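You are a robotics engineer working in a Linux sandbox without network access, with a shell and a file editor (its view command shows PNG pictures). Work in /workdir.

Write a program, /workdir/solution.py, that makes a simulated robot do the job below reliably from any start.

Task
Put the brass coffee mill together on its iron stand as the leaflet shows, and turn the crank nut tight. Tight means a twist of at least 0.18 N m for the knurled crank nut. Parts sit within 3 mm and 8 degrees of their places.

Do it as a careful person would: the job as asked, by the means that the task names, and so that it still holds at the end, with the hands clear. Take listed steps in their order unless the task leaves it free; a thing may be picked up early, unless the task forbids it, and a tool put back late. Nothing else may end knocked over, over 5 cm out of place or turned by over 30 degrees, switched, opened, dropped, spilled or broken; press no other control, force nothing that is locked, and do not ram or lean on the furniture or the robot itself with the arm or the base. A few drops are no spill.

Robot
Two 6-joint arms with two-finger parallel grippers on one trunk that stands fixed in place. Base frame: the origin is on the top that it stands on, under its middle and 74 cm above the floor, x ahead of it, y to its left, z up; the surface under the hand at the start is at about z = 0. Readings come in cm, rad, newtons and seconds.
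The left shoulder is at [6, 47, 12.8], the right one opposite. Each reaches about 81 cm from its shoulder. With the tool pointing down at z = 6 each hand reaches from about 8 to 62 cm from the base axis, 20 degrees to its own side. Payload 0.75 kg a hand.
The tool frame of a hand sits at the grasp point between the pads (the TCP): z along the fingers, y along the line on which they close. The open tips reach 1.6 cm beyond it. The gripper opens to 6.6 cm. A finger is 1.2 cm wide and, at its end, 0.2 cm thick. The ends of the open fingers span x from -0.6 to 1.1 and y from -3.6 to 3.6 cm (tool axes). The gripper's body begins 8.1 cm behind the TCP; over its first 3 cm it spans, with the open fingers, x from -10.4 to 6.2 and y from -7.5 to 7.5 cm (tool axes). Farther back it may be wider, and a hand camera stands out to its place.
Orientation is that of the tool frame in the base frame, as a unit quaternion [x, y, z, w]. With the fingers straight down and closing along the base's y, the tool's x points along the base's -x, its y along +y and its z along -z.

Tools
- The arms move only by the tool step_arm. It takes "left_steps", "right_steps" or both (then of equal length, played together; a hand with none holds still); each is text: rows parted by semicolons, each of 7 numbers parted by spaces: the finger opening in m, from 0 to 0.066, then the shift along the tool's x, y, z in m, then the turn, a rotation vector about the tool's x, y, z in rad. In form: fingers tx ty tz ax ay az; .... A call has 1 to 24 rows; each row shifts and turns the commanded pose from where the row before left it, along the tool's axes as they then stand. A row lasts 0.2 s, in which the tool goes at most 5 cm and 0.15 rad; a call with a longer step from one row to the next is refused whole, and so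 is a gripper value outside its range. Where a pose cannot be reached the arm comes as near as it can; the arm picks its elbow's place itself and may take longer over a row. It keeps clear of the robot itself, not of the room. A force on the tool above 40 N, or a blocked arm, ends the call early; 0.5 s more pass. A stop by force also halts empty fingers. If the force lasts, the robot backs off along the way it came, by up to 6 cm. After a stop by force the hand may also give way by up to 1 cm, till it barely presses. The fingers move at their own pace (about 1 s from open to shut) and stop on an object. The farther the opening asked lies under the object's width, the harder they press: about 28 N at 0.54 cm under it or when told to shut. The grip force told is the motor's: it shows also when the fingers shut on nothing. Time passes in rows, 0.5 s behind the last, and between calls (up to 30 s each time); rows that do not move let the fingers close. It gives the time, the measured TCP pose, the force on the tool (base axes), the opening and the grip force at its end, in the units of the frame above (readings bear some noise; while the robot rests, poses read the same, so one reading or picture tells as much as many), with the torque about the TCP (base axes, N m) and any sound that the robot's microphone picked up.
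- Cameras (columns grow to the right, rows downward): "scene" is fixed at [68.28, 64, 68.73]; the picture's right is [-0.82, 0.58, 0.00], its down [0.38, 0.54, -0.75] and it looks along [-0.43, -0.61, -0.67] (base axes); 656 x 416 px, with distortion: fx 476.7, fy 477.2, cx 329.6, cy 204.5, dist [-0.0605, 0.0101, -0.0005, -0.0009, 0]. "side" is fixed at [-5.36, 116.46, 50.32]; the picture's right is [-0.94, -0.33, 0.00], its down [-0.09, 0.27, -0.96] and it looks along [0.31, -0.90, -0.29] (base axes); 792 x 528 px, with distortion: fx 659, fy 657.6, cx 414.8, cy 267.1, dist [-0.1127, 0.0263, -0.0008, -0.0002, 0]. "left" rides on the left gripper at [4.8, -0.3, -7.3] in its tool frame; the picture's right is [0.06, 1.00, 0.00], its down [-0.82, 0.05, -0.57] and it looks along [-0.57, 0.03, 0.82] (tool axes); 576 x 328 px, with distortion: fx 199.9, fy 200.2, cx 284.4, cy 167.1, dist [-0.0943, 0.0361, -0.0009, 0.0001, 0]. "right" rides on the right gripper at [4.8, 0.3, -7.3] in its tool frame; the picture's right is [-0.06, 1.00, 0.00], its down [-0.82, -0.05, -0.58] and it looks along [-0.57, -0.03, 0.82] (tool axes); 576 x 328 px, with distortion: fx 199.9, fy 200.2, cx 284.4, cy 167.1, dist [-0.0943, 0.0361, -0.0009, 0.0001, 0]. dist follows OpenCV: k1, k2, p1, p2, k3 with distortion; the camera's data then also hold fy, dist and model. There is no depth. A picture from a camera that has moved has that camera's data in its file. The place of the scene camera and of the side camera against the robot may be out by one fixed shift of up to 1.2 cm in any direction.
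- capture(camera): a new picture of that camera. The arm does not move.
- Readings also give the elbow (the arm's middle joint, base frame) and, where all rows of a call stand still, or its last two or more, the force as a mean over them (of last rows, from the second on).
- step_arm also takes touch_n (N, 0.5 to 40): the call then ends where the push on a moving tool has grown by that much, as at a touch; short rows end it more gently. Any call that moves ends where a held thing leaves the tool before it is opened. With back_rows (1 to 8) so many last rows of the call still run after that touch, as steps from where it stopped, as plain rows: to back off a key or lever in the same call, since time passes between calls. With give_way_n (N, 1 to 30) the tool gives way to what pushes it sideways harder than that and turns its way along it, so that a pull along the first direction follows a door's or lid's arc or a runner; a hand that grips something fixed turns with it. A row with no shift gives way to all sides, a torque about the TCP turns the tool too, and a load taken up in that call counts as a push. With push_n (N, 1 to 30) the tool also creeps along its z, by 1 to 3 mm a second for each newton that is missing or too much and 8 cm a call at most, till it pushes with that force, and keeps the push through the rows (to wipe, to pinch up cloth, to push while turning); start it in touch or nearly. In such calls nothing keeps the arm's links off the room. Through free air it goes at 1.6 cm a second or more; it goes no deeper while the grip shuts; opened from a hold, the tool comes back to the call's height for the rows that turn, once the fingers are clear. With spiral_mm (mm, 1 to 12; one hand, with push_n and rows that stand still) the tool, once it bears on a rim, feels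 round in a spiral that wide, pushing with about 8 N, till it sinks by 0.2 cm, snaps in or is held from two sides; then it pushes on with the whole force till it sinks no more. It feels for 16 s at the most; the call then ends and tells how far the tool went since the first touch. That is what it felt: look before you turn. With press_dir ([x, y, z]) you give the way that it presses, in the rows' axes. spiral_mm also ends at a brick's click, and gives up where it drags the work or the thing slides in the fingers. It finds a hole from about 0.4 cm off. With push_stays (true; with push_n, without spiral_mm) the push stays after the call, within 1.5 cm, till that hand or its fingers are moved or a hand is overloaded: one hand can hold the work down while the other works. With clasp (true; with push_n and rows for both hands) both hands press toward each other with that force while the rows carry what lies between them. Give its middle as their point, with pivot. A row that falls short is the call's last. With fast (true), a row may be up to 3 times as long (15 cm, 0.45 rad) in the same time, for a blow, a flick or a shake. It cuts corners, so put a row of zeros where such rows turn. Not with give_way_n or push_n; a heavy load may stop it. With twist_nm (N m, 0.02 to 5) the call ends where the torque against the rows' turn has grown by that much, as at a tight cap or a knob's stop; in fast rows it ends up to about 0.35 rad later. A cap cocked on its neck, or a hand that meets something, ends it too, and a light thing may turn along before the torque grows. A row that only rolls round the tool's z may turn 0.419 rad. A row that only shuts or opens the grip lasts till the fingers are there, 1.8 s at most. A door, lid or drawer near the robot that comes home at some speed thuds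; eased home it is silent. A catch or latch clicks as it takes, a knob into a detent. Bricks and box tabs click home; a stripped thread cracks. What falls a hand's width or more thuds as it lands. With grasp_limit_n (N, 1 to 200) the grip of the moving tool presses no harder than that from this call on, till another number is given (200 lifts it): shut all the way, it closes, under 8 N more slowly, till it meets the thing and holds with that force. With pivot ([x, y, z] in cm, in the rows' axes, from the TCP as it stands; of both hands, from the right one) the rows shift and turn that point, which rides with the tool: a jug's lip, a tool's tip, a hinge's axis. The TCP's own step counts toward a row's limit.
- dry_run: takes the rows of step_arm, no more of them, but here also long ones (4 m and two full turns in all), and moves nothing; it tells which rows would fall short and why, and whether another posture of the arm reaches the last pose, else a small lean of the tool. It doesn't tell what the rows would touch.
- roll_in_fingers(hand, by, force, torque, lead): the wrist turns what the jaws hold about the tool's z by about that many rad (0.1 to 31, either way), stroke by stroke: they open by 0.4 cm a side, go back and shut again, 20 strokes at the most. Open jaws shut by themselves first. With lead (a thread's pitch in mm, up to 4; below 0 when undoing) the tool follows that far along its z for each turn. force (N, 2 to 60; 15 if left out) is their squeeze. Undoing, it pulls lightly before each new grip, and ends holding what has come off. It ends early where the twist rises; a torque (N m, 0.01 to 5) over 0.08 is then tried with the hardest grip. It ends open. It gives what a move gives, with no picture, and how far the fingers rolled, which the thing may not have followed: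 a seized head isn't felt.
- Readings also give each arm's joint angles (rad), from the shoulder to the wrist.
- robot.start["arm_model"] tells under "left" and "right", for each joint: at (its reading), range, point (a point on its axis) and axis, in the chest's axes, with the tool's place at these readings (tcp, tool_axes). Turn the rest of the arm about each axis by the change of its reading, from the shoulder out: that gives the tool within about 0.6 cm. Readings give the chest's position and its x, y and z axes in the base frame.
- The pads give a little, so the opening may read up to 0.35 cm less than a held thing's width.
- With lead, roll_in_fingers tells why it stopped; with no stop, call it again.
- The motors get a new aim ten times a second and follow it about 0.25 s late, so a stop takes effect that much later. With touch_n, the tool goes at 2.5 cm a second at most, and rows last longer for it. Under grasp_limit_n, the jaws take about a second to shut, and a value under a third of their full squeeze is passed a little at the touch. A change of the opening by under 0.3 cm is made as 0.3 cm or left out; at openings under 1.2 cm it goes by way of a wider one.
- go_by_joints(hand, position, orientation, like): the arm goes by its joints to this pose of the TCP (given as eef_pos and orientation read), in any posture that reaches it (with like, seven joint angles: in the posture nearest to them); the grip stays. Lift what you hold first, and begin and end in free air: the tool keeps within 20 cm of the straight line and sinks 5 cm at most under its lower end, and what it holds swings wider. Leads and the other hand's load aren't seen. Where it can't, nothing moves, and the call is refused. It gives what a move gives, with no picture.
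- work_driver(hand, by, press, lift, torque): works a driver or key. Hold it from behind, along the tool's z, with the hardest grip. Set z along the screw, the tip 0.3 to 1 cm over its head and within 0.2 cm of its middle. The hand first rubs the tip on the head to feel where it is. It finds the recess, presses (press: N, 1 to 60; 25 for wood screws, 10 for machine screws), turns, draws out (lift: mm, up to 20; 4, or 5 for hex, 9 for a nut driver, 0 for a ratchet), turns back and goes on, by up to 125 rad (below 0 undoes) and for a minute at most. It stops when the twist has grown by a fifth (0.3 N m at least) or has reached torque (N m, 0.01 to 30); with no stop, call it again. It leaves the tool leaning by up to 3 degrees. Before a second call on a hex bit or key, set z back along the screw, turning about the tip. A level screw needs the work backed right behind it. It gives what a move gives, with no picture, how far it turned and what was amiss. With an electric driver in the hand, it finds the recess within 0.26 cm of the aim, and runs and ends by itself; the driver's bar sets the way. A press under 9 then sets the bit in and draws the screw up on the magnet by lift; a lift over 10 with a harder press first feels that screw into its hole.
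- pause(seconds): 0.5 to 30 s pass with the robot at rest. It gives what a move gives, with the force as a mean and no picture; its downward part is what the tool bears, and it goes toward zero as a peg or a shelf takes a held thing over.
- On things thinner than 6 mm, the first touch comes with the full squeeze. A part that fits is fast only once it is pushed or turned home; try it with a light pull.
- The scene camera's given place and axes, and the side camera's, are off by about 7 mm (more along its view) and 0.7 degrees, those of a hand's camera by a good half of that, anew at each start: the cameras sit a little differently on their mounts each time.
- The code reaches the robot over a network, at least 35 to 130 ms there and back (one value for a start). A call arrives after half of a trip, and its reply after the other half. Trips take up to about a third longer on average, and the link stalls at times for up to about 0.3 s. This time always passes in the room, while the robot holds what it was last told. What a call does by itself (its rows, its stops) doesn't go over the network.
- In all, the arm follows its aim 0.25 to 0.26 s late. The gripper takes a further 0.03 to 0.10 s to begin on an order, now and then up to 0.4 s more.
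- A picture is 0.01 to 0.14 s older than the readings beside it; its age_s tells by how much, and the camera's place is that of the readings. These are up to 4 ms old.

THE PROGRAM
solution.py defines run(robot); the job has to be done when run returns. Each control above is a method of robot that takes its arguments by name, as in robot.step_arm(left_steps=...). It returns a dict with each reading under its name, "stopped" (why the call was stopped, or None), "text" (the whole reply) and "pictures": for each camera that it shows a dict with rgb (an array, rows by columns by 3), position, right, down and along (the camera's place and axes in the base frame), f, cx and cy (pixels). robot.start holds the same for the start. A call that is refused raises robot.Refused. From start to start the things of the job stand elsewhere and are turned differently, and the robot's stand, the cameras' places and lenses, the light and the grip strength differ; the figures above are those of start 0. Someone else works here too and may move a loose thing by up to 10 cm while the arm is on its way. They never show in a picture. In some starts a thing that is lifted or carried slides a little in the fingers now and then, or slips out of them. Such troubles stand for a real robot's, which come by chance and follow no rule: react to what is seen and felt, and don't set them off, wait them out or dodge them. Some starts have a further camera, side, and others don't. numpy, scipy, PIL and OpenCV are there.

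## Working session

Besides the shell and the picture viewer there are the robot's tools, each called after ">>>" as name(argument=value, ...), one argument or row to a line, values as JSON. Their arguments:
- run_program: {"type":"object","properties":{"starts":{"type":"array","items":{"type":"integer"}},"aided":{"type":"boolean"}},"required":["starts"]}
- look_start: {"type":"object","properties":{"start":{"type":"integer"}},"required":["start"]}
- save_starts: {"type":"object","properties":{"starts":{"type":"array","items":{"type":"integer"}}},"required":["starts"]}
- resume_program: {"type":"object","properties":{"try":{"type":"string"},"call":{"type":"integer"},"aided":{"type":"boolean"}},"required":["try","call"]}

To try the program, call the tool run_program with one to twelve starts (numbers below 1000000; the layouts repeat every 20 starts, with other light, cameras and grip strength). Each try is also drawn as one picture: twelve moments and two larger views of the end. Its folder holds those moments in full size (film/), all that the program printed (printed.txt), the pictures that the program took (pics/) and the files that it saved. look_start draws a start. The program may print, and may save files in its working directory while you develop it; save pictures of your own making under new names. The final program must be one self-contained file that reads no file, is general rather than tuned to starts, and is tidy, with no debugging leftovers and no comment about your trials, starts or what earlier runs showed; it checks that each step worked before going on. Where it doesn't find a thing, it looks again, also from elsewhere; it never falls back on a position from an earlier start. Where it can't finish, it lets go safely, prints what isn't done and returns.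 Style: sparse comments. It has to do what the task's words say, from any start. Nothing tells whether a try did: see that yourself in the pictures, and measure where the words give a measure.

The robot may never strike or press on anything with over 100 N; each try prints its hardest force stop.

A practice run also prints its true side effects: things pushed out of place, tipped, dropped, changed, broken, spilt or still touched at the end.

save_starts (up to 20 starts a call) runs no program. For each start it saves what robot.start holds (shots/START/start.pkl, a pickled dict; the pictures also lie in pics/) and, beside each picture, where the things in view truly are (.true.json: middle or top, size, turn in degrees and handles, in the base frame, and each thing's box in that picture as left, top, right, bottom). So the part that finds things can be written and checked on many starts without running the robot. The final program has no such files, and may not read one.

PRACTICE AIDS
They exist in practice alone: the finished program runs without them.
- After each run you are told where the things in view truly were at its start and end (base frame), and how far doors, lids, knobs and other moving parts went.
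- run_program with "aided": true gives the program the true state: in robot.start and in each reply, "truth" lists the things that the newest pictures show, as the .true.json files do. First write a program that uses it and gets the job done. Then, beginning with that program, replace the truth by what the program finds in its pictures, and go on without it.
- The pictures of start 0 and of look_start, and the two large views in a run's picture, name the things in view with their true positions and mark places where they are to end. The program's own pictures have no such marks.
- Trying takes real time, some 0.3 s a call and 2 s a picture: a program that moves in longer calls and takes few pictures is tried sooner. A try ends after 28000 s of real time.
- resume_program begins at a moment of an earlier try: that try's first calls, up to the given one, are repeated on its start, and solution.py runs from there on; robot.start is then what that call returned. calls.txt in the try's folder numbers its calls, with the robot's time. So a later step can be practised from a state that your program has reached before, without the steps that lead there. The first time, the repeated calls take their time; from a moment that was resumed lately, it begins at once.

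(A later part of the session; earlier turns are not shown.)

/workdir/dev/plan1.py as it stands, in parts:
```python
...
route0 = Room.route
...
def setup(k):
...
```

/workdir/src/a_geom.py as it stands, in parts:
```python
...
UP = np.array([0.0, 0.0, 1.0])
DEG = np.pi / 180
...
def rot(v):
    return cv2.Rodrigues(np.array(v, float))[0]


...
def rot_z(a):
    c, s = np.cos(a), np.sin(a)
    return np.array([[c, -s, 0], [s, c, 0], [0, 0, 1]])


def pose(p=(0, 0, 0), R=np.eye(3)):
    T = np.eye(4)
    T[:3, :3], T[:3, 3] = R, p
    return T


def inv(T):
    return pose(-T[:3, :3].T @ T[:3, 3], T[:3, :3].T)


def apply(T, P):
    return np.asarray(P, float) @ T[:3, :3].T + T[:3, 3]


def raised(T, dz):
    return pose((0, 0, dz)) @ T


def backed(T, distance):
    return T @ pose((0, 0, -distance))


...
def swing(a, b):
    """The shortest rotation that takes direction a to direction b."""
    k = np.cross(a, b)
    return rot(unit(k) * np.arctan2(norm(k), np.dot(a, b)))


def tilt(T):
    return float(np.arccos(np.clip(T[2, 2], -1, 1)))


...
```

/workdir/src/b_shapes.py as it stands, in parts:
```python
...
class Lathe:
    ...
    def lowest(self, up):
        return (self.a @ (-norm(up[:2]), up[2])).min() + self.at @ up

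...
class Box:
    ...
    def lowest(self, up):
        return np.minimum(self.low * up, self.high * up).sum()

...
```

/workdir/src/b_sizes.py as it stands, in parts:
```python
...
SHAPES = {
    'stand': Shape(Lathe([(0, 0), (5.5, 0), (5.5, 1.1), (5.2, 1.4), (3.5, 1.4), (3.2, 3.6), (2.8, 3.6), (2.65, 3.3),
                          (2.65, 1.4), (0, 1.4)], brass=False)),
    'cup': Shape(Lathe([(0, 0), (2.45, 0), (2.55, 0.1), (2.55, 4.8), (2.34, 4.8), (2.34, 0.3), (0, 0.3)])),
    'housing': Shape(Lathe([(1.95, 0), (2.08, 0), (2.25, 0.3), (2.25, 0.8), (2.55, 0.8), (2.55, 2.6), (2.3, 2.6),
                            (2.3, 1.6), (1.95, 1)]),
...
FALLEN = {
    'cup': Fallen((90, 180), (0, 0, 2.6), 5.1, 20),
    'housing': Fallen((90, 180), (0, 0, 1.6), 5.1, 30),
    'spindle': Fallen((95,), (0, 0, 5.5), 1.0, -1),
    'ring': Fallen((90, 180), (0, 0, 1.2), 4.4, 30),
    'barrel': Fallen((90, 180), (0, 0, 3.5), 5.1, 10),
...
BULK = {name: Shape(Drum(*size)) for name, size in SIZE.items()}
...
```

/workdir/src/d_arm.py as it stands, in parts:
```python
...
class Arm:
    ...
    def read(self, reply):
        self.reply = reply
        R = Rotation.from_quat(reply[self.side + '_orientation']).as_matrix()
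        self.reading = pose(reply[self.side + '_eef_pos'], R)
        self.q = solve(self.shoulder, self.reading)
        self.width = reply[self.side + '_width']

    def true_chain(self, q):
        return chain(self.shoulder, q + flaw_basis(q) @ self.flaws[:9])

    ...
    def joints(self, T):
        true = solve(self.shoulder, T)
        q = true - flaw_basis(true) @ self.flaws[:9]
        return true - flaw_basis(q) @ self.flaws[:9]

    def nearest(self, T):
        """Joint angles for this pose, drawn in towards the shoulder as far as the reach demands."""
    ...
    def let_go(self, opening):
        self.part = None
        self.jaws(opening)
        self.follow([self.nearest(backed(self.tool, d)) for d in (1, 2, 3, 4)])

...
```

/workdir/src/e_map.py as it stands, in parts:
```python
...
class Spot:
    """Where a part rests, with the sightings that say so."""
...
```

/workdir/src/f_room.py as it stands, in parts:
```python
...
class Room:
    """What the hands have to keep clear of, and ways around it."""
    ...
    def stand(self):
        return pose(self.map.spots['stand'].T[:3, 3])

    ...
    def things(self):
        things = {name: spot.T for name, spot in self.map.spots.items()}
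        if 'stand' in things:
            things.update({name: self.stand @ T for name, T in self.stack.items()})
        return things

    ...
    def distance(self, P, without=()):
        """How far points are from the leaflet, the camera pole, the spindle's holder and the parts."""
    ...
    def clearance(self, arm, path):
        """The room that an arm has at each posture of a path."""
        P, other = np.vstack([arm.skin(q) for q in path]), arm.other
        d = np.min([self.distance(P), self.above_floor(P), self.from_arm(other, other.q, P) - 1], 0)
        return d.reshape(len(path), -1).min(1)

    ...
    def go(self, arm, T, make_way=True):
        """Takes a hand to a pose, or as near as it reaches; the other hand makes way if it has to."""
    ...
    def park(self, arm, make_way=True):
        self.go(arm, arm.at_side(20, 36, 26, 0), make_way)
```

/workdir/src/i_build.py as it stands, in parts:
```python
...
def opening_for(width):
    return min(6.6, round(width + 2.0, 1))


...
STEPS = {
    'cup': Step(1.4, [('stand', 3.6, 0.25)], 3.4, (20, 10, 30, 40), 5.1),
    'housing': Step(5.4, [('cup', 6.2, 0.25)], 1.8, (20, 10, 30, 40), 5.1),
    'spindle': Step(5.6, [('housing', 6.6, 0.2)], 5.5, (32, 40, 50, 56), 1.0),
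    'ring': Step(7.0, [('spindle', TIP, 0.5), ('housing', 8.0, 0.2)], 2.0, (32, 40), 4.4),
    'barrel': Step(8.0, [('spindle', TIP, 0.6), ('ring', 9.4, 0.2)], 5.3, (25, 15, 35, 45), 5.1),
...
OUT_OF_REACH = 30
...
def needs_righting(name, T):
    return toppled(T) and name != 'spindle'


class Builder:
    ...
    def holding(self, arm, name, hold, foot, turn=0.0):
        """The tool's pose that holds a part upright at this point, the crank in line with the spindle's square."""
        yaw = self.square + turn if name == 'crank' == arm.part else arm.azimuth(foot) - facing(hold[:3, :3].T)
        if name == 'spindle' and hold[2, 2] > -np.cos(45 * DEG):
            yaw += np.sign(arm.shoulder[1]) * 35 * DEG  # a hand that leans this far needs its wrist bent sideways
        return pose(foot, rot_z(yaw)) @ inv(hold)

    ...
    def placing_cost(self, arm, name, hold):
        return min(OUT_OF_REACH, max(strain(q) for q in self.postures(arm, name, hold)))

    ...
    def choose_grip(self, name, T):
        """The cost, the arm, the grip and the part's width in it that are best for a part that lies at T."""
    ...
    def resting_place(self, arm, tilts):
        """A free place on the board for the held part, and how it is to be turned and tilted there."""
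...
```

```bash
cd /workdir && cat src/j_nut.py dev/devlib.py dev/env.py dev/ed.py dev/plan1.py
```

```text
# ---------------------------------------------------------------- tightening the nut

TWIST = 0.45  # N m; friction under the nut takes a share, and at least 0.18 has to be left
FLATS = np.pi / 4  # the pads hold the knurl best across its flats, which come round this often
NUT_OPENING = 4.0
NUT_DOWN = 18.4


class Tightener:
    """One hand turns the nut, stroke by stroke, while the other bars the crank's way so that the spindle stays."""

    def __init__(self, scout):
        self.scout, self.room = scout, scout.room
        self.nut = (self.room.stand @ self.room.stack['nut'])[:3, 3]
        self.idle, self.widths, self.tight = [], [2.33], False
        cost, self.arm, self.lean, self.yaws, self.post, self.way = min(self.plans(), key=lambda plan: plan[0])
        note('post', self.arm.side, self.lean, '%.1f %.1f' % (self.yaws[0], self.yaws[-1]), 'turn %.0f' % (wrap(self.way - self.arm.azimuth(self.nut)) / DEG), 'cost %.1f' % cost)  # DEV

    def on_nut(self, yaw):
        """The tool's pose with the pads on the knurl and the fingertips just above the crank's hub."""
        return self.arm.over(self.nut + 0.55 * UP, self.lean, yaw / DEG) @ pose(-PAD)

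    def sweep(self):
        """The hand's lean and the yaws that it can pass, clockwise, on the side away from the other hand."""
        sweeps, side = [], np.sign(self.arm.shoulder[1])
        for self.lean in (0, 4, 8, 12, 16, 20, 25):
            yaws = [0.0]
            for step, count in ((0.14 * side, 15), (-0.14 * side, 3)):
                for yaw in step * np.arange(1, count + 1):
                    q = self.arm.joints(self.on_nut(yaw))
                    if strain(q) == np.inf or q[2] < 0.58:
                        break
                    yaws.append(yaw)
            sweeps.append((min(np.ptp(yaws), 2.0) - self.lean / 25, self.lean, np.sort(yaws)[::-1]))
        return max(sweeps, key=lambda sweep: sweep[0])[1:]

    def plans(self):
        """Ways to share the work: cost, turning arm, its lean and yaws, the barring hand's pose and its bearing."""
        room, axis = self.room, apply(self.room.stand, 19.4 * UP)
        for self.arm in room.arms:
            arm, post = self.arm, self.arm.other
            self.lean, yaws = self.sweep()
            hand, bar = copy.copy(arm), copy.copy(post)
            hand.opening, bar.opening = NUT_OPENING, 0.0
            swept = np.vstack([hand.skin(arm.joints(self.on_nut(yaw))) for yaw in yaws])
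            for turn, lean in itertools.product((90, 75, 105, 60, 45), (48, 55, 40)):
                way = arm.azimuth(axis) - np.sign(arm.shoulder[1]) * turn * DEG
                point = axis + 7.3 * level(way)
                T = post.over(point, lean, wrap(way + np.pi - post.azimuth(point)) / 2 / DEG) @ pose((-PAD[0], 0, 0))
                free = min(room.distance(bar.skin(post.joints(backed(T, d)))).min() for d in (0, 2, 4))
                gaps = room.from_arm(bar, post.joints(T), swept).reshape(len(yaws), -1).min(1)
                cost = strain(post.joints(T)) + abs(turn - 90) / 30 + abs(lean - 48) / 10 + 10 * max(0, 1.5 - free)
                for cut in range(min(5, len(yaws) - 1)):
                    keep = slice(0, len(yaws) - cut) if arm.side == 'left' else slice(cut, None)
                    span = np.ptp(yaws[keep])
                    yield (cost + 3 * max(0, 1.6 - gaps[keep].min()) + 6 / span + 10 * max(0, 1.3 - span)
                           + self.lean / 6, arm, self.lean, yaws[keep], T, way)

    def roll(self, yaws, **options):
        """Turns the hand from the first of these yaws through the others, about its pads; returns how far it got."""
        arm, start = self.arm, facing(self.arm.tool)
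        steps = [arm.joints(self.on_nut(yaw) @ pose((PAD[0], 0, 0))) for yaw in yaws]
        path, pads = [arm.q + q - steps[0] for q in steps[1:]], apply(arm.tool, PAD)
        arm.follow([q + arm.wrist_step(q, PAD, pads - apply(arm.true_chain(q)[0], PAD)) for q in path], **options)
        asked = yaws[-1] - yaws[0]
        return yaws[0] + asked / 2 + wrap(facing(arm.tool) - start - asked / 2)

    def swing_back(self, yaw, start):
        self.arm.jaws(NUT_OPENING)
        self.roll(np.linspace(yaw, start, 2 + int(abs(start - yaw) / 0.4)), fast=True)
        if start > yaw + 0.3:
            self.idle.append(-self.arm.twist)

    def approach(self, yaw):
        """Brings the open fingers down round the nut."""
        arm = self.arm
        arm.follow(arm.line(backed(self.on_nut(yaw), 3), 3))
        self.nut = self.scout.sight(arm, 'nut', pose(self.nut), 0.4, 0.02)[:3, 3]
        arm.settle(raised(self.on_nut(yaw), 0.2), PAD, 0.15, 0.2)

    def grip(self, yaw, depth):
        """Looks at the nut between the open fingers, centres them on it and shuts them."""
        arm, view = self.arm, self.arm.look()
        found = best_fit(view, SHAPES['nut'], pose(self.nut), spread_of('nut', 0.2, 0.02, 0.15), held=True)
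        overlay(view, [found])  # DEV
        if found.score > 0.4:
            self.nut = np.r_[apply(found.T, 0.7 * UP)[:2], (found.T[2, 3] + self.nut[2]) / 2]
        else:
            self.approach(yaw)
        arm.settle(self.on_nut(yaw), PAD, 0.07, depth, 3 * DEG)
        arm.jaws(0)
        note('nut', found.T[:3, 3], '%.2f' % found.score, apply(arm.tool, PAD) - self.nut - 0.55 * UP, arm.width, nut_truth())  # DEV
        if not 2.0 < arm.width < 2.8:
            raise Trouble('the fingers have missed the nut')
        self.widths.append(arm.width)

    @property
    def on_flats(self):
        return abs(self.arm.width - np.percentile(self.widths, 10)) < 0.065

    @property
    def twist(self):
        """The twist on the nut: what the wrist reads, less what it read while it turned freely."""
        return self.arm.twist - (np.median([0.1, 0.1] + self.idle[:20]))

    def spin(self):
        """A whole stroke, for a nut that runs freely; returns the same as press."""
        yaw = self.roll(self.yaws, twist_nm=0.14)
        if self.arm.reply['stopped']:
            return yaw, yaw, 0.14, False
        self.idle.append(self.arm.twist)
        if self.arm.width > 2:
            self.widths.append(self.arm.width)
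        return yaw, yaw, self.twist, False

    def press(self, yaw):
        """Turns on in small steps until the twist is reached or the jaws are forced apart.

        Returns the yaw at the end, that of the knurl's flats, the greatest twist, and whether it met a limit."""
        twists, flats, end, firm = [0.0], yaw, max(yaw - FLATS - 0.1, self.yaws[-1]), self.on_flats
        log = []  # DEV
        while twists[-1] < TWIST and yaw > end + 0.03 and self.on_flats == firm and self.arm.width > 2:
            step = min(np.interp(twists[-1], (0.05, 0.25), (0.13, 0.05)), max(0.04, yaw - end))
            yaw = min(self.roll([yaw, yaw - step]), yaw - 0.2 * step)
            twists.append(self.twist)
            flats = yaw if max(twists) < 0.07 else flats
            log.append('%.0f:%.2f%s' % (yaw / DEG, twists[-1], '' if self.on_flats else '/%.2f' % self.arm.width))  # DEV
        note('press', ' '.join(log), self.arm.width, apply(self.arm.tool, PAD) - self.nut)  # DEV
        limit = twists[-1] >= TWIST or firm and not self.on_flats
        yaw = self.roll([yaw, yaw + 0.02 + 0.45 * max(twists[-1], 0)])
        return yaw, flats if limit else yaw, max(twists), limit

    def screw_down(self):
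        arm, room, yaws, post = self.arm, self.room, self.yaws, self.arm.other
        room.park(post)
        arm.opening, post.opening = NUT_OPENING, 0.0
        room.go(arm, backed(self.on_nut(yaws[len(yaws) // 2]), 3))
        room.go(post, backed(self.post, 4), False)
        post.settle(self.post, PAD, 0.2, 0.2)
        self.approach(yaws[0])
        # The last strokes are made with the jaws closing along the push that the barred crank puts on the nut.
        top = np.clip(wrap(self.way + np.pi - arm.azimuth(self.nut)) + FLATS, yaws[-1] + 1.4, yaws[0])
        firm, start, turned, proof, regrips = False, yaws[0], 0.0, 0.0, 0
        while proof < 1:
            if turned > 26 * np.pi:
                raise Trouble('the nut does not get tight')
            if norm(apply(post.tool, PAD) - apply(self.post, PAD)) > 1:
                note('post off', apply(post.tool, PAD) - apply(self.post, PAD))  # DEV
                post.settle(self.post, PAD, 0.3, 0.3)
            self.grip(start, 0.12 if firm else 0.25)
            if firm and not self.on_flats and regrips < 3:
                yaw, flats, regrips = start, start + FLATS / 3, regrips + 1
            else:
                yaw, flats, twist, limit = self.press(start) if firm else self.spin()
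                turned, regrips = turned + max(start - yaw, 0.8), 0
                proof = max(0, proof + (np.interp(twist, (0.15, 0.25, 0.36), (0, 0.2, 0.34)) if limit else -0.1))
                firm = twist > 0.11 or limit or proof > 0
                note('stroke %.0f total %.0f twist %.2f friction %.2f proof %.2f' % ((start - yaw) / DEG, turned / DEG, twist, arm.twist - self.twist, proof), arm.width, 'LIMIT' if limit else '')  # DEV
            start = top - (top - flats) % FLATS if firm else yaws[0]
            if proof < 1:
                self.swing_back(yaw, start)
        self.tight = True
        room.stack.update(crank=pose(STEPS['crank'].seat * UP, rot_z(self.way + 0.25)), nut=pose(NUT_DOWN * UP))
        arm.let_go(NUT_OPENING + 0.6)
        post.let_go(0)

    def straighten(self):
        """Checks the whole mill, and draws its top back over the stand where the work has pushed it aside."""
        arm, room, yaw = self.arm, self.room, self.yaws[np.abs(self.yaws).argmin()]
        for tries in range(4):
            self.scout.surround(11)
            offsets = stack_offsets(room, [eye.look() for eye in room.arms])
            note('offsets', {name: (10 * d).round(1).tolist() for name, d in offsets.items()}, true_offsets())  # DEV
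            aside = (offsets['cover'] + offsets['nut']) / 2 * (1, 1, 0)
            if norm(aside) < 0.12 + 0.02 * tries or tries == 3:
                break
            arm.opening = NUT_OPENING
            room.go(arm, backed(self.on_nut(yaw), 3))
            self.approach(yaw)
            self.grip(yaw, 0.2)
            arm.settle(pose(-aside) @ arm.tool, PAD, 0.03, 0.2, 3 * DEG)
            arm.let_go(NUT_OPENING)
        return [name for name, offset in offsets.items() if norm(offset) > 0.45]



# ---- DEV helpers
import pickle, time, traceback
np.set_printoptions(suppress=True, linewidth=220, precision=2)
NAMES = dict(stand='iron mill stand', cup='brass grounds cup', housing='brass burr housing', spindle='steel burr spindle', ring='steel ring burr', barrel='engraved hopper barrel', bearing='spoked spindle bearing', cover='domed mill cover', crank='brass mill crank', nut='knurled crank nut')
SHORT = {v: k for k, v in NAMES.items()}
LOG, TRUTH, SPY = [], {}, []
class Spy:
    def __init__(s, robot):
        s.robot, s.start, s.Refused, s.n, s.pics, s.t = robot, robot.start, robot.Refused, 0, 0, 0
        s.note(robot.start); SPY[:] = [s]
    def note(s, r):
        for t in r.get('truth') or []:
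            if t['name'] in SHORT: TRUTH[SHORT[t['name']]] = t
    def __getattr__(s, name):
        def call(**kw):
            r = getattr(s.robot, name)(**kw); s.n += 1; s.note(r); s.t = r.get('t', s.t)
            if r.get('stopped'): note('  STOPPED', r['stopped'].replace('; the commanded pose is now the measured one', ''))
            snd = [l for l in r.get('text', '').split('\n') if not l.startswith(('left', 'right', 'chest', 't:', 'taken', 'stops so far')) and l != r.get('stopped')]
            if snd: note('  TEXT', snd)
            if s.n > MAX_CALLS + 100: raise Enough()
            if name == 'capture':
                s.pics += 1; LOG.append(dict(call=s.n, cam=kw['camera'], truth={k: dict(v) for k, v in TRUTH.items()}, fits=[]))
            return r
        return call
def note(*a): print('[%d]' % SPY[0].n if SPY else '', *a)
def tstr(n):
    t = TRUTH.get(n); return '| true %s t%s y%.0f' % (t['centre'], t['tilt'], t['yaw']) if t else ''
def tpose(n, truth=None, axis=UP):
    t = (truth or TRUTH)[n]; c = np.array(t['centre'], float) - axis * SIZE[n][1] / 2
    R = swing(UP, axis) @ rot_z(t['yaw'] * DEG)
    if n == 'crank': c -= R[:, 0] * 3.6
    return pose(c, R)
def overlay(view, fits):
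    if LOG: LOG[-1].update(T=view.T.copy(), hidden=np.packbits(view.hidden > 0.5), fits=[dict(T=f.T, score=f.score, uv=getattr(f, 'uv', np.zeros((0, 2))).astype(np.float32), w=getattr(f, 'w', np.zeros(0)).astype(np.float16)) for f in fits])
def note_map(job, names=None):
    out = []
    for n in names or SHAPES:
        sp = job.map.spots.get(n)
        out.append('%s %s' % (n, 'MISSING' if sp is None else '%.2f%s%s' % (sp.support, ' t%.0f' % (tilt(sp.T) / DEG) if tilt(sp.T) > 0.1 else '', ' e%.1f' % norm(sp.T[:3, 3] - tpose(n, axis=sp.T[:3, 2])[:3, 3]) if n in TRUTH else ' %s' % sp.T[:3, 3].round(0))))
    note('map', ', '.join(out))
def note_grasp(arm, name, G):
    note('grasp miss', inv(arm.tool)[:3, :3] @ (apply(G, PAD) - apply(arm.tool, PAD)))
def note_gauge(g, part, mate, target, height, scores, trust):
    true = ''
    if g.name in TRUTH and mate in TRUTH:
        U = g.room.stack[mate]; m = tpose(mate, axis=U[:3, 2]); t = tpose(g.name, axis=part[:3, 2])[:3, 3] - apply(m, (0, 0, height - U[2, 3]))
        true = 'true %s t%s/%s' % (t, TRUTH[g.name]['tilt'], TRUTH[mate]['tilt'])
    note('gauge', g.name, mate, part[:3, 3] - target, 't%.1f' % (tilt(part) / DEG), true, (100 * scores).astype(int).tolist(), '' if min(trust) > 0.4 else 'trust %s' % np.array(trust).round(1))
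def note_verdicts(name, verdicts):
    note('verdict', name, ' '.join('%.0f:t%.0f,y%.0f(%.2f)' % (w, tilt(f.T) / DEG, np.arctan2(f.T[1, 2], f.T[0, 2]) / DEG, f.score) for w, f in sorted(verdicts, key=lambda v: -v[0])[:5]), tstr(name))
def nut_truth():
    if 'nut' not in TRUTH or 'crank' not in TRUTH: return ''
    return '| n-c %d cr %d t%d %s' % (wrap(TRUTH['nut']['yaw'] - TRUTH['crank']['yaw'], 360), TRUTH['crank']['yaw'], TRUTH['crank']['tilt'], TRUTH['nut']['centre'])
def true_offsets():
    return '| ' + ' '.join('%s %d,%d' % (n[:3], *np.round(10 * (np.array(TRUTH[n]['centre']) - TRUTH['stand']['centre'])[:2])) for n in ('cup', 'housing', 'barrel', 'bearing', 'cover', 'nut') if n in TRUTH)
class Pick(pickle.Pickler):
    def persistent_id(s, o):
        if isinstance(o, Spy): return 'robot'
        if isinstance(o, type) and globals().get(o.__name__) is o and o.__module__ == Job.__module__: return o.__name__
class Unpick(pickle.Unpickler):
    def persistent_load(s, n): return (SPY[0] if SPY else None) if n == 'robot' else globals()[n]
def checkpoint(job, name):
    arms = job.room.arms; keep = [(a.view.img, a.reply) for a in arms]
    for a in arms: a.view.img, a.reply = None, {k: v for k, v in a.reply.items() if k != 'pictures'}
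    with open('state_%s_%d.pkl' % (name, SPY[0].n), 'wb') as f: Pick(f).dump((job, TRUTH, SPY[0].n))
    for a, (i, r) in zip(arms, keep): a.view.img, a.reply = i, r
    note('CHECKPOINT', name, 't %.0f cpu %.0f' % (SPY[0].t, time.process_time()))
MOVES = []
_play = Arm.play
def play(s, aims, **o):
    rec = dict(n=SPY[0].n if SPY else 0, side=s.side, part=s.part, aim0=s.aim.copy(), q0=s.q.copy(), aims=np.array(aims), way=s.way.copy(), opts=o, opening=s.opening)
    try: return _play(s, aims, **o)
    finally: MOVES.append(dict(rec, q=s.q.copy(), stopped=s.reply.get('stopped'), force=s.reply[s.side + '_contact_force'], torque=s.reply[s.side + '_wrist_torque'], width=s.width, tool=s.tool))
Arm.play = play
RESUME, STOP_AT, MAX_CALLS = None, None, 1400
class Enough(BaseException): pass
_checkpoint = checkpoint
def checkpoint(job, name):
    _checkpoint(job, name)
    if name == STOP_AT or SPY[0].n > MAX_CALLS: raise Enough()
_run, _Job = run, Job
def run(robot):
    global Job
    spy = Spy(robot)
    try:
        if RESUME:
            job, truth, spy.n = Unpick(open(RESUME, 'rb')).load(); TRUTH.update(truth)
            Scout.survey = lambda s: None
            _Job.__init__ = lambda s, robot: s.__dict__.update(job.__dict__)
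        _run(spy)
    except Enough: pass
    except Exception: print(traceback.format_exc()[-900:])
    finally:
        pickle.dump(LOG, open('log.pkl', 'wb')); pickle.dump(MOVES, open('moves.pkl', 'wb'))
        print('END calls %d pics %d cpu %.0f' % (spy.n, spy.pics, time.process_time()), ' '.join('%s%s' % (n[:3], TRUTH[n]['centre']) for n in TRUTH if n in ('stand', 'cover', 'nut')))
import sys, glob, pickle, os
os.environ['OMP_NUM_THREADS']='1'
for f in sorted(glob.glob('/workdir/src/*.py'))+['/workdir/dev/devlib.py']: exec(compile(open(f).read(), f, 'exec'))
sys.path.insert(0,'/workdir/dev')
from sheet import sheet
def rundir(k): return sorted(glob.glob('/workdir/runs/%s*'%k), key=len)[0]
def loadlog(k): return pickle.load(open(rundir(k)+'/log.pkl','rb'))
class Fake:
    Refused = ValueError
    def __init__(s, start): s.start = start
def surveyset(k):
    d = rundir(k); start = pickle.load(open(d + '/start.pkl', 'rb')); L = loadlog(k)
    arms = [Arm(Fake(start), s) for s in ('left', 'right')]; views = []
    for a in arms:
        a.find_mount([View(e['pic']) for e in L if e['cam'] == a.side])
    for e in L:
        a = arms[e['cam'] == 'right']; a.read(e['read'])
        v = View(e['pic']); v.arm, v.q, v.T = a, a.q.copy(), a.camera(a.q); v.mask_fingers(a.tool, a.width); views.append(v)
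    return arms, views, L[-1]['truth']
import json
def picfiles(k):
    f = [p for p in glob.glob(rundir(k) + '/pics/*.png') if not os.path.basename(p).startswith('000_')]
    return sorted(f, key=lambda p: int(os.path.basename(p).split('_')[0]))
def loadpic(p):
    d = json.load(open(p[:-4] + '.json')); d['rgb'] = cv2.imread(p)[:, :, ::-1].copy(); return d
def loadstate(k, name):
    return Unpick(open(sorted(glob.glob(rundir(k) + '/state_%s*.pkl' % name))[0], 'rb')).load()[0]
def review(job, k, i, L=None, width=None):
    """the view of picture i of a run"""
    L = L or loadlog(k); e = L[i]; arm = job.arms[e['cam'] == 'right']; v = View(loadpic(picfiles(k)[i - len(L)]))
    q = solve(arm.shoulder, v.T @ inv(arm.given_mount)); v.arm, v.q, v.T = arm, q, e.get('T', arm.camera(q))
    if 'hidden' in e: v.hidden = np.unpackbits(e['hidden'])[:v.hidden.size].reshape(v.hidden.shape).astype(np.float32)
    else: v.mask_fingers(arm.true_chain(q)[0], width or 6.6)
    return v
def sub(f, a, b):
    s = open('/workdir/src/' + f).read(); assert s.count(a) == 1, (f, s.count(a), a); open('/workdir/src/' + f, 'w').write(s.replace(a, b))
def between(f, a, b, new):
    """replaces from the start of a up to the start of b (None: the end)"""
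    s = open('/workdir/src/' + f).read(); assert s.count(a) == 1, (f, s.count(a), a); i = s.index(a); j = len(s) if b is None else s.index(b, i)
    open('/workdir/src/' + f, 'w').write(s[:i] + new + s[j:])
exec(open('/workdir/dev/env.py').read())
LAY = pickle.load(open('/workdir/dev/layouts.pkl', 'rb'))
STAT = dict(rows=0, minc=9)
def play(s, aims, **o):
    s.aim = s.q = np.array(aims[-1]); STAT['rows'] += len(aims); s.width = s.grip_width if s.part else s.opening; return True
Arm.play = play
Arm.follow = lambda s, path, **o: play(s, path)
route0 = Room.route
def route(s, arm, goal):
    path = route0(s, arm, goal)
    if path is None: OUT.append('(noway)'); return None
    c = s.clearance(arm, [arm.q] + path)
    if c.min() < min(1.5, c[0] - .2, c[-1] - .2): OUT.append('(way %.1f)' % c.min())
    return path
Room.route = route
note = lambda *a: a[0] == 'post' and OUT.append(' '.join(map(str, a)))
def setup(k):
    job = Job(Fake(pickle.load(open('/workdir/shots/%d/start.pkl' % k, 'rb')))); lay = LAY[k]; room = job.room
    b = np.array(lay.get('white prep board', dict(centre=[22, 2, 0]))['centre']) * [1, 1, 0]; room.board = pose(b)
    for n in SHAPES:
        t = lay[n]; d = np.array(t['centre']) - b; out = np.array([np.sign(d[0]), 0, 0]) if abs(d[0]) - 15 > abs(d[1]) - 30 else np.array([0, np.sign(d[1]), 0])
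        room.map.spots[n] = Spot(n, tpose(n, lay, UP * np.cos(t['tilt'] * DEG) + out * np.sin(t['tilt'] * DEG)))
    for a in room.arms: a.q = a.joints(a.at_side(20, 38, 26, 0)); a.opening = 6.6
    job.builder.square = (k * 23 % 90) * DEG
    return job
def plan(job):
    room, B = job.room, job.builder
    for n, step in STEPS.items():
        try:
            T = room.map.spots[n].T; cost, arm, grip = B.choose_grip(n, T); other = arm.other
            busy = [arm.joints(backed(T @ grip, d)) for d in (0, 6)] + B.postures(arm, n, inv(grip))
            w = job.scout.watch(other, step.watch_height, busy)
            OUT.append('%s:%s%.0f c%.0f%s' % (n[:3], arm.side[0].upper(), np.arccos(-grip[2, 2]) / DEG, cost, '' if w else ' P'))
            arm.opening = step.opening; room.go(arm, backed(T @ grip, 6)); arm.q = arm.nearest(raised(T @ grip, 3.5))
            room.map.spots.pop(n); arm.part, arm.hold, arm.grip_width, arm.width = n, inv(grip), step.width, step.width
            if n == 'spindle': room.holder = T
            if n == 'crank': B.aim_crank(arm); OUT.append('+%.0f' % B.placing_cost(arm, n, arm.hold))
            hover = apply(room.stand, step.hover * UP)
            room.go(arm, B.holding(arm, arm.hold, hover - 4 * level(arm.azimuth(hover))))
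            if not job.scout.watch(other, step.watch_height, B.postures(arm, n, arm.hold)): OUT.append('NOWATCH')
            arm.q = B.postures(arm, n, arm.hold)[-1]; part = arm.tool @ arm.hold; arm.let_go(step.opening)
            room.stack[n] = pose((0, 0, step.seat), part[:3, :3])
        except Trouble as e: OUT.append('FAIL %s %s' % (n, e)); return
    try:
        t = job.tightener = Tightener(job.scout); arm = t.arm; post = arm.other
        room.park(post); arm.opening, post.opening = 4.0, 0.0; room.go(arm, backed(t.on_nut(t.yaws[len(t.yaws) // 2]), 3)); room.go(post, backed(t.post, 4), False); post.q = post.joints(t.post)
        room.stack.update(crank=pose(STEPS['crank'].seat * UP, rot_z(t.way + 0.25)))
        arm.q = arm.joints(t.on_nut(t.yaws[-3])); arm.let_go(4.6); post.let_go(0)
        for k in range(2):
            job.scout.surround(11); OUT.append(' '.join('%.0f@%.0f,%.0f' % (np.arctan2(d[1], d[0]) / DEG, norm(d[:2]), d[2]) for d in [a.camera(a.q)[:3, 3] - room.stand[:3, 3] for a in room.arms]))
            if not k: arm.opening = 4.0; room.go(arm, backed(t.on_nut(t.yaws[np.abs(t.yaws).argmin()]), 3))
        job.withdraw()
    except Trouble as e: OUT.append('FAIL %s' % e)
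if __name__ == '__main__':
  for k in map(int, sys.argv[1:]):
    t0 = time.time(); STAT['rows'] = 0; OUT = []
    plan(setup(k)); i = [j for j, o in enumerate(OUT) if o.startswith('post')]; OUT = [o for j, o in enumerate(OUT) if not i or j >= i[0] or o[0] in '(FN']
    print(k, ' '.join(OUT), 'rows', STAT['rows'], 'cpu %.0f' % (time.time() - t0))
```

```bash
cd /workdir && python3 - <<'E'
s=open('dev/plan1.py').read()
s=s.replace('''route0 = Room.route
def route(s, arm, goal):
    path = route0(s, arm, goal)''','''route0 = Room.free_way
def route(s, arm, goal):
    path = route0(s, arm, goal)''').replace('Room.route = route','Room.free_way = route')
s=s.replace('cost, arm, grip = B.choose_grip','cost, arm, grip, _ = B.choose_grip').replace('B.holding(arm, arm.hold, hover','B.holding(arm, n, arm.hold, hover')
open('dev/plan1.py','w').write(s)
E
cat > dev/plan2.py <<'E'
__name__ = 'x'
exec(open('/workdir/dev/plan1.py').read())
note = lambda *a: a[0] == 'set down' and OUT.append(a[2])
r = np.random.default_rng(int(sys.argv[1]))
for n in sys.argv[2:] or STEPS:
  for angle in FALLEN[n].angles:
    for rep in range(3):
        k = int(r.integers(20)); job = setup(k); room, B = job.room, job.builder; OUT = []; t0 = time.time()
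        for m in STEPS:
            if m == n: break
            room.map.spots.pop(m); room.stack[m] = pose((0, 0, STEPS[m].seat))
        room.map.spots.pop(n)
        while True:
            T = pose(R=rot_z(r.uniform(0, 6.3)) @ rot((angle * DEG, 0, 0))); T = pose(apply(room.board, (r.uniform(-13, 11), r.uniform(-26, 26), 1.2))) @ raised(T, -SHAPES[n].lowest(T))
            if room.distance(apply(T, BULK[n].skin)).min() > 1: break
        OUT.append(str(T[:2, 3].round(0)))
        try:
          for it in range(4):
            room.map.spots[n] = Spot(n, T); B.righting = needs_righting(n, T)
            cost, arm, grip, width = B.choose_grip(n, T)
            OUT.append('| %s lean %.0f/%.0f c%.1f' % (arm.side[0].upper(), np.arccos(-grip[2, 2]) / DEG, np.arccos(-(T @ grip)[2, 2]) / DEG, cost))
            if cost == np.inf: break
            room.park(arm.other); arm.opening = opening_for(width); room.go(arm, backed(T @ grip, 6)); arm.q = arm.nearest(raised(T @ grip, 4))
            room.map.spots.pop(n); arm.part, arm.hold, arm.grip_width, arm.width = n, inv(grip), width, width
            if not B.righting and B.placing_cost(arm, n, arm.hold) < OUT_OF_REACH: OUT.append('PLACE'); break
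            U = B.resting_place(arm, [*range(0, FALLEN[n].steady + 1, 5), min(95, FALLEN[n].angles[0])])
            room.go(arm, raised(U, 4) @ inv(arm.hold)); arm.q = arm.joints(U @ inv(arm.hold)); arm.let_go(opening_for(width))
            T = U if tilt(U) > (FALLEN[n].steady + 2) * DEG else pose(U[:3, 3] * [1, 1, 0] + 1.2 * UP, swing(U[:3, 2], UP) @ U[:3, :3])
        except Trouble as e: OUT.append('FAIL %s' % e)
        print(n, angle, k, ' '.join(OUT), 'cpu %.0f' % (time.time() - t0), flush=True)
E
(python3 dev/plan1.py 0 3 6 11 12 13 15 16 17 18 > /tmp/p1.txt 2>&1 &) ; timeout 560 python3 dev/plan2.py 1 2>&1 | tail -70; cat /tmp/p1.txt
```

```text
cup 90 9 [ 37. -12.] | R lean 45/47 c2.8 tilt 0 lean 45 cost 2.0 | R lean 20/20 c0.0 PLACE cpu 2
cup 90 10 [37. -7.] | R lean 75/21 c9.4 tilt 15 lean 60 cost 6.0 | R lean 20/20 c0.0 PLACE cpu 2
cup 90 5 [38.  3.] | L lean 50/48 c3.7 tilt 0 lean 50 cost 1.6 | L lean 20/20 c0.0 PLACE cpu 2
cup 180 2 [25. -7.] | R lean 125/55 c23.7 tilt 90 lean 35 cost 12.6 | L lean 50/42 c1.4 tilt 0 lean 50 cost 2.7 | R lean 20/20 c0.0 PLACE cpu 3
cup 180 17 [34. 20.] | L lean 125/55 c21.4 tilt 90 lean 35 cost 13.5 | R lean 45/45 c1.7 tilt 0 lean 45 cost 2.2 | L lean 20/20 c0.0 PLACE cpu 3
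cup 180 9 [29. 13.] | L lean 125/55 c19.7 tilt 90 lean 35 cost 13.2 | L lean 60/30 c2.0 tilt 0 lean 60 cost 3.4 | L lean 20/20 c0.0 PLACE cpu 3
housing 90 7 [ 38. -33.] | R lean 65/38 c5.5 tilt 0 lean 65 cost 2.9 | R lean 20/20 c0.0 PLACE cpu 2
housing 90 3 [41. 14.] | L lean 50/48 c2.9 tilt 0 lean 50 cost 1.6 | R lean 20/20 c0.0 PLACE cpu 3
housing 90 9 [30. 11.] | L lean 45/47 c1.6 tilt 0 lean 45 cost 2.7 | L lean 20/20 c0.0 PLACE cpu 3
housing 180 17 [ 39. -21.] | R lean 115/65 c21.3 tilt 90 lean 25 cost 13.3 | R lean 45/47 c1.7 tilt 0 lean 45 cost 2.3 | L lean 20/20 c0.1 PLACE cpu 3
housing 180 15 [30. 16.] | L lean 130/50 c21.4 tilt 90 lean 40 cost 13.2 | L lean 60/33 c3.2 tilt 0 lean 60 cost 3.7 | R lean 20/20 c0.0 PLACE cpu 4
housing 180 16 [ 17. -14.] | R lean 140/40 c26.6 tilt 90 lean 50 cost 14.0 | L lean 40/50 c0.4 tilt 0 lean 40 cost 2.6 | R lean 20/20 c0.0 PLACE cpu 4
spindle 95 1 [41. -5.] | R lean 50/45 c5.4 PLACE cpu 0
spindle 95 8 [ 33. -28.] | R lean 56/41 c16.6 PLACE cpu 0
spindle 95 0 [47. 16.] | L lean 50/45 c4.3 PLACE cpu 0
ring 90 4 [32.  7.] | L lean 70/25 c5.7 tilt 5 lean 65 cost 4.5 | L lean 32/32 c0.0 (noway) (noway) FAIL there is no free way for the left hand cpu 14
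ring 90 6 [ 33. -14.] | L lean 50/40 c2.5 tilt 0 lean 50 cost 2.1 | R lean 32/32 c0.0 PLACE cpu 3
ring 90 18 [ 29. -14.] | R lean 50/42 c3.7 tilt 0 lean 50 cost 2.7 (way 1.3) | R lean 32/32 c0.3 PLACE cpu 2
ring 180 12 [20. 15.] | L lean 130/50 c21.2 tilt 90 lean 40 cost 13.9 | R lean 50/40 c1.7 tilt 0 lean 50 cost 3.2 | R lean 32/32 c0.2 PLACE cpu 3
ring 180 16 [ 37. -24.] | R lean 135/45 c22.8 tilt 90 lean 45 cost 13.6 | L lean 45/47 c0.8 tilt 0 lean 45 cost 2.8 | R lean 32/32 c0.7 PLACE cpu 4
ring 180 0 [33.  9.] | L lean 130/50 c21.5 tilt 90 lean 40 cost 13.0 | R lean 45/47 c0.8 tilt 0 lean 45 cost 2.2 | R lean 32/32 c0.0 PLACE cpu 3
barrel 90 19 [31. 32.] | L lean 45/47 c0.3 tilt 0 lean 45 cost 2.4 | L lean 35/35 c0.7 PLACE cpu 2
barrel 90 15 [24. -8.] | R lean 45/52 c2.1 tilt 0 lean 45 cost 1.8 | R lean 25/25 c0.0 PLACE cpu 1
barrel 90 5 [25. 15.] | R lean 55/38 c3.2 tilt 0 lean 55 cost 2.2 | R lean 25/25 c0.1 PLACE cpu 2
barrel 180 4 [29. -5.] | R lean 125/55 c21.0 tilt 90 lean 35 cost 12.6 | L lean 45/45 c1.2 tilt 0 lean 45 cost 2.4 | R lean 25/25 c0.1 PLACE cpu 3
barrel 180 12 [15. -6.] | R lean 120/60 c20.0 tilt 90 lean 30 cost 12.6 | L lean 40/50 c1.0 tilt 0 lean 40 cost 2.3 | L lean 25/25 c0.0 PLACE cpu 3
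barrel 180 9 [ 27. -17.] | R lean 120/60 c18.3 tilt 90 lean 30 cost 12.4 | L lean 40/50 c0.8 tilt 0 lean 40 cost 2.2 | R lean 25/25 c0.0 PLACE cpu 3
bearing 134 7 [33.  7.] | L lean 80/56 c10.1 tilt 15 lean 65 cost 4.4 | R lean 20/20 c0.1 PLACE cpu 3
bearing 134 11 [27.  7.] | L lean 125/25 c21.7 tilt 95 lean 30 cost 14.0 | R lean 55/40 c2.0 tilt 5 lean 50 cost 3.6 | L lean 20/20 c0.2 PLACE cpu 3
bearing 134 12 [ 33. -16.] | R lean 100/34 c17.0 tilt 45 lean 55 cost 8.5 | R lean 20/20 c0.0 PLACE cpu 6
bearing 180 10 [27.  6.] | R lean 115/65 c20.9 tilt 95 lean 20 cost 13.2 | L lean 45/52 c1.9 tilt 0 lean 45 cost 2.1 | R lean 20/20 c0.4 PLACE cpu 5
bearing 180 1 [27. 13.] | L lean 125/55 c20.2 tilt 95 lean 30 cost 13.2 | R lean 55/40 c1.4 tilt 0 lean 55 cost 3.0 | L lean 20/20 c0.0 PLACE cpu 3
bearing 180 19 [ 20. -10.] | R lean 125/55 c19.9 tilt 95 lean 30 cost 14.5 | R lean 50/47 c0.8 tilt 0 lean 50 cost 3.0 | L lean 20/20 c0.2 PLACE cpu 3
cover 90 5 [42. 12.] | R lean 45/47 c1.5 tilt 10 lean 35 cost 3.3 | R lean 15/15 c0.0 PLACE cpu 3
cover 90 6 [ 37. -28.] | R lean 55/38 c3.2 tilt 10 lean 45 cost 3.6 | L lean 15/15 c0.0 PLACE cpu 2
cover 90 13 [ 33. -29.] | R lean 40/52 c0.4 tilt 10 lean 30 cost 1.9 | R lean 15/15 c0.1 PLACE cpu 3
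cover 150 18 [ 25. -14.] | R lean 100/51 c15.1 tilt 35 lean 65 cost 7.9 | R lean 25/25 c0.7 PLACE cpu 3
cover 150 11 [ 11. -13.] | R lean 100/51 c15.6 tilt 45 lean 55 cost 8.9 | L lean 15/15 c0.0 PLACE cpu 3
cover 150 7 [ 44. -31.] | R lean 95/56 c11.9 tilt 30 lean 65 cost 6.4 | R lean 15/15 c0.0 PLACE cpu 3
cover 180 8 [47.  5.] | R lean 120/60 c21.8 tilt 65 lean 55 cost 9.5 | R lean 15/15 c0.1 PLACE cpu 2
cover 180 15 [ 34. -20.] | R lean 130/50 c21.0 tilt 65 lean 65 cost 11.8 (way 1.4) | R lean 15/15 c0.1 PLACE cpu 2
cover 180 6 [ 29. -23.] | R lean 130/50 c21.0 tilt 65 lean 65 cost 11.8 | L lean 15/15 c0.0 PLACE cpu 1
crank 90 3 [21.  4.] | L lean 45/45 c2.3 tilt 0 lean 45 cost 2.9 | R lean 15/15 c0.0 PLACE cpu 1
crank 90 2 [25.  8.] | L lean 40/50 c2.0 tilt 0 lean 40 cost 2.2 | R lean 15/15 c0.9 PLACE cpu 1
crank 90 17 [35. 12.] | L lean 80/10 c8.4 tilt 90 lean 10 cost 13.1 | L lean 45/45 c1.0 tilt 0 lean 45 cost 2.5 | R lean 15/15 c0.5 PLACE cpu 1
crank -90 15 [ 25. -21.] | R lean 45/45 c0.6 tilt 0 lean 45 cost 2.4 | L lean 25/25 c3.3 tilt 0 lean 25 cost 2.9 | L lean 25/25 c3.3 tilt 0 lean 25 cost 2.9 | L lean 25/25 c3.3 tilt 0 lean 25 cost 2.9 cpu 3
crank -90 4 [37. -6.] | R lean 55/35 c4.3 tilt 0 lean 55 cost 2.4 | R lean 15/15 c0.0 tilt 0 lean 15 cost 2.0 | R lean 15/15 c0.0 tilt 0 lean 15 cost 2.0 | R lean 15/15 c0.0 tilt 0 lean 15 cost 2.0 cpu 2
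crank -90 19 [ 21. -10.] | R lean 45/45 c0.3 tilt 0 lean 45 cost 2.7 | R lean 25/25 c1.0 PLACE cpu 1
nut 90 18 [33. 21.] | L lean 40/50 c0.7 tilt 0 lean 40 cost 2.4 | L lean 20/20 c1.3 PLACE cpu 3
nut 90 5 [ 39. -26.] | R lean 45/45 c0.5 tilt 0 lean 45 cost 2.3 | L lean 20/20 c0.7 PLACE cpu 2
nut 90 11 [ 24. -11.] | L lean 75/15 c9.3 tilt 25 lean 50 cost 5.3 | L lean 10/10 c0.0 PLACE cpu 3
nut 150 7 [47. -0.] | L lean 115/37 c21.6 tilt 90 lean 25 cost 12.1 | L lean 50/40 c1.1 tilt 0 lean 50 cost 2.2 | R lean 10/10 c0.0 PLACE cpu 4
nut 150 3 [ 20. -18.] | R lean 105/45 c14.8 tilt 90 lean 15 cost 12.3 | L lean 40/50 c0.9 tilt 0 lean 40 cost 2.4 | L lean 20/20 c1.3 PLACE cpu 5
nut 150 11 [ 33. -24.] | R lean 90/61 c17.1 tilt 90 lean 0 cost 11.9 | R lean 60/30 c4.8 tilt 10 lean 50 cost 3.4 | R lean 10/10 c0.0 PLACE cpu 4
nut 180 5 [ 34. -27.] | R lean 130/50 c20.8 tilt 90 lean 40 cost 13.0 | L lean 40/50 c0.8 tilt 0 lean 40 cost 2.4 | L lean 20/20 c0.9 PLACE cpu 4
nut 180 7 [ 26. -20.] | R lean 130/50 c20.9 tilt 90 lean 40 cost 12.6 | L lean 40/50 c0.8 tilt 0 lean 40 cost 1.8 | R lean 10/10 c0.0 PLACE cpu 4
nut 180 16 [ 20. -19.] | R lean 130/50 c21.2 tilt 90 lean 40 cost 13.0 | L lean 40/50 c2.2 tilt 0 lean 40 cost 1.7 | L lean 20/20 c0.7 PLACE cpu 7
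0 post right 12 0.4 -1.1 turn 90 cost 8.0 135@20,17 -136@20,17 135@20,17 -136@20,17 rows 486 cpu 4
3 post right 0 -0.1 -2.1 turn 90 cost 4.2 130@20,17 -133@20,17 130@20,17 -133@20,17 rows 445 cpu 5
6 post right 0 0.4 -2.1 turn 75 cost 5.3 125@20,17 -126@20,17 125@20,17 -126@20,17 rows 449 cpu 5
11 post right 0 0.3 -2.1 turn 60 cost 5.8 105@20,17 -119@20,17 105@20,17 -104@20,17 rows 461 cpu 5
12 post right 0 -0.1 -2.1 turn 90 cost 4.9 141@20,17 -128@20,17 141@20,17 -128@20,17 rows 445 cpu 5
13 post right 0 -0.1 -2.1 turn 90 cost 3.3 133@20,17 -142@20,17 133@20,17 -127@20,17 rows 443 cpu 4
15 post right 0 -0.1 -2.1 turn 90 cost 3.4 135@20,17 -140@20,17 135@20,17 -125@20,17 rows 475 cpu 5
16 post right 0 0.4 -2.1 turn 75 cost 5.3 122@20,17 -127@20,17 122@20,17 -127@20,17 rows 464 cpu 11
17 post left 0 2.1 0.1 turn -90 cost 4.3 133@20,17 -131@20,17 133@20,17 -131@20,17 rows 422 cpu 4
18 post right 0 -0.1 -2.1 turn 90 cost 4.2 131@20,17 -134@20,17 131@20,17 -134@20,17 rows 457 cpu 5
```

```bash
cd /workdir && cat > dev/t27.py <<'E'
import sys
sys.argv = ['x', '1']
src = open('/workdir/dev/plan2.py').read()
src = src.replace("        except Trouble as e: OUT.append('FAIL %s' % e)", """        except Trouble as e:
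            OUT.append('FAIL %s' % e); print(T[:3, 3], room.stand[:3, 3], {m: U[:3, 3].round(0).tolist() for m, U in room.things().items()}, arm.q, arm.tool, arm.joints(backed(T @ grip, 6)))
            for pulls in ([(0, 0, 2), (12, 0, 2)], list(itertools.product((0, 6, 12), range(-120, 121, 40), (1, 2)))):
                path, lack, rm = room.route(arm, arm.joints(backed(T @ grip, 6)), pulls); print(lack, rm, room.clearance(arm, [arm.q] + path)); print(np.array([arm.true_chain(q)[0][:3, 3] for q in path]).round(1).tolist())
            sys.exit()""")
exec(src)
E
timeout 560 python3 dev/t27.py 2>&1 | tail -12
```

```text
housing 180 16 [ 17. -14.] | R lean 140/40 c26.6 tilt 90 lean 50 cost 14.0 | L lean 40/50 c0.4 tilt 0 lean 40 cost 2.6 | R lean 20/20 c0.0 PLACE cpu 3
spindle 95 1 [41. -5.] | R lean 50/45 c5.4 PLACE cpu 0
spindle 95 8 [ 33. -28.] | R lean 56/41 c16.6 PLACE cpu 0
spindle 95 0 [47. 16.] | L lean 50/45 c4.3 PLACE cpu 0
[ 17.9  -13.97   1.2 ] [21.1  1.2  1.2] {'stand': [21.0, 1.0, 1.0], 'barrel': [36.0, 11.0, 1.0], 'bearing': [34.0, 34.0, 0.0], 'cover': [41.0, -25.0, 1.0], 'crank': [34.0, -4.0, 1.0], 'nut': [29.0, -13.0, 1.0], 'ring': [18.0, -14.0, 1.0], 'cup': [21.0, 1.0, 3.0], 'housing': [21.0, 1.0, 7.0], 'spindle': [21.0, 1.0, 7.0]} [-1.75  0.91  0.96  1.17  1.37 -1.81] [[ -0.41   0.26   0.88  13.68]
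 [  0.11   0.97  -0.23 -12.84]
 [ -0.91   0.    -0.42   9.05]
 [  0.     0.     0.     1.  ]] [-1.4   0.5   1.4   0.07  0.68 -0.13]
1.5537150486291345 -1.6765008128186811 [-0.12 -1.68 -1.56 -0.77 -0.59  0.57  1.21  1.31  2.15  2.54  2.25  2.47]
[[14.5, -12.5, 8.1], [15.0, -12.1, 7.2], [15.4, -11.8, 6.6], [15.7, -11.5, 6.1], [15.8, -11.2, 5.9], [15.9, -11.0, 5.9], [16.0, -10.8, 6.2], [16.1, -10.7, 6.7], [16.3, -10.7, 7.4], [16.6, -10.6, 8.3], [17.0, -10.6, 9.4]]
0.7415040190365494 -0.8642897832260961 [-0.12 -0.86 -0.55 -0.32  0.61  1.51  2.39  3.33  3.68  3.37  2.55  2.37  2.64  2.9   2.47]
[[15.2, -14.1, 9.2], [16.7, -15.4, 9.5], [18.2, -16.2, 10.1], [19.4, -16.0, 10.8], [20.5, -15.9, 11.8], [21.7, -15.7, 13.1], [21.6, -15.4, 11.5], [21.3, -15.0, 10.2], [20.7, -14.4, 9.2], [19.9, -13.7, 8.6], [19.1, -12.9, 8.3], [18.3, -12.2, 8.4], [17.5, -11.4, 8.8], [17.0, -10.6, 9.4]]
```

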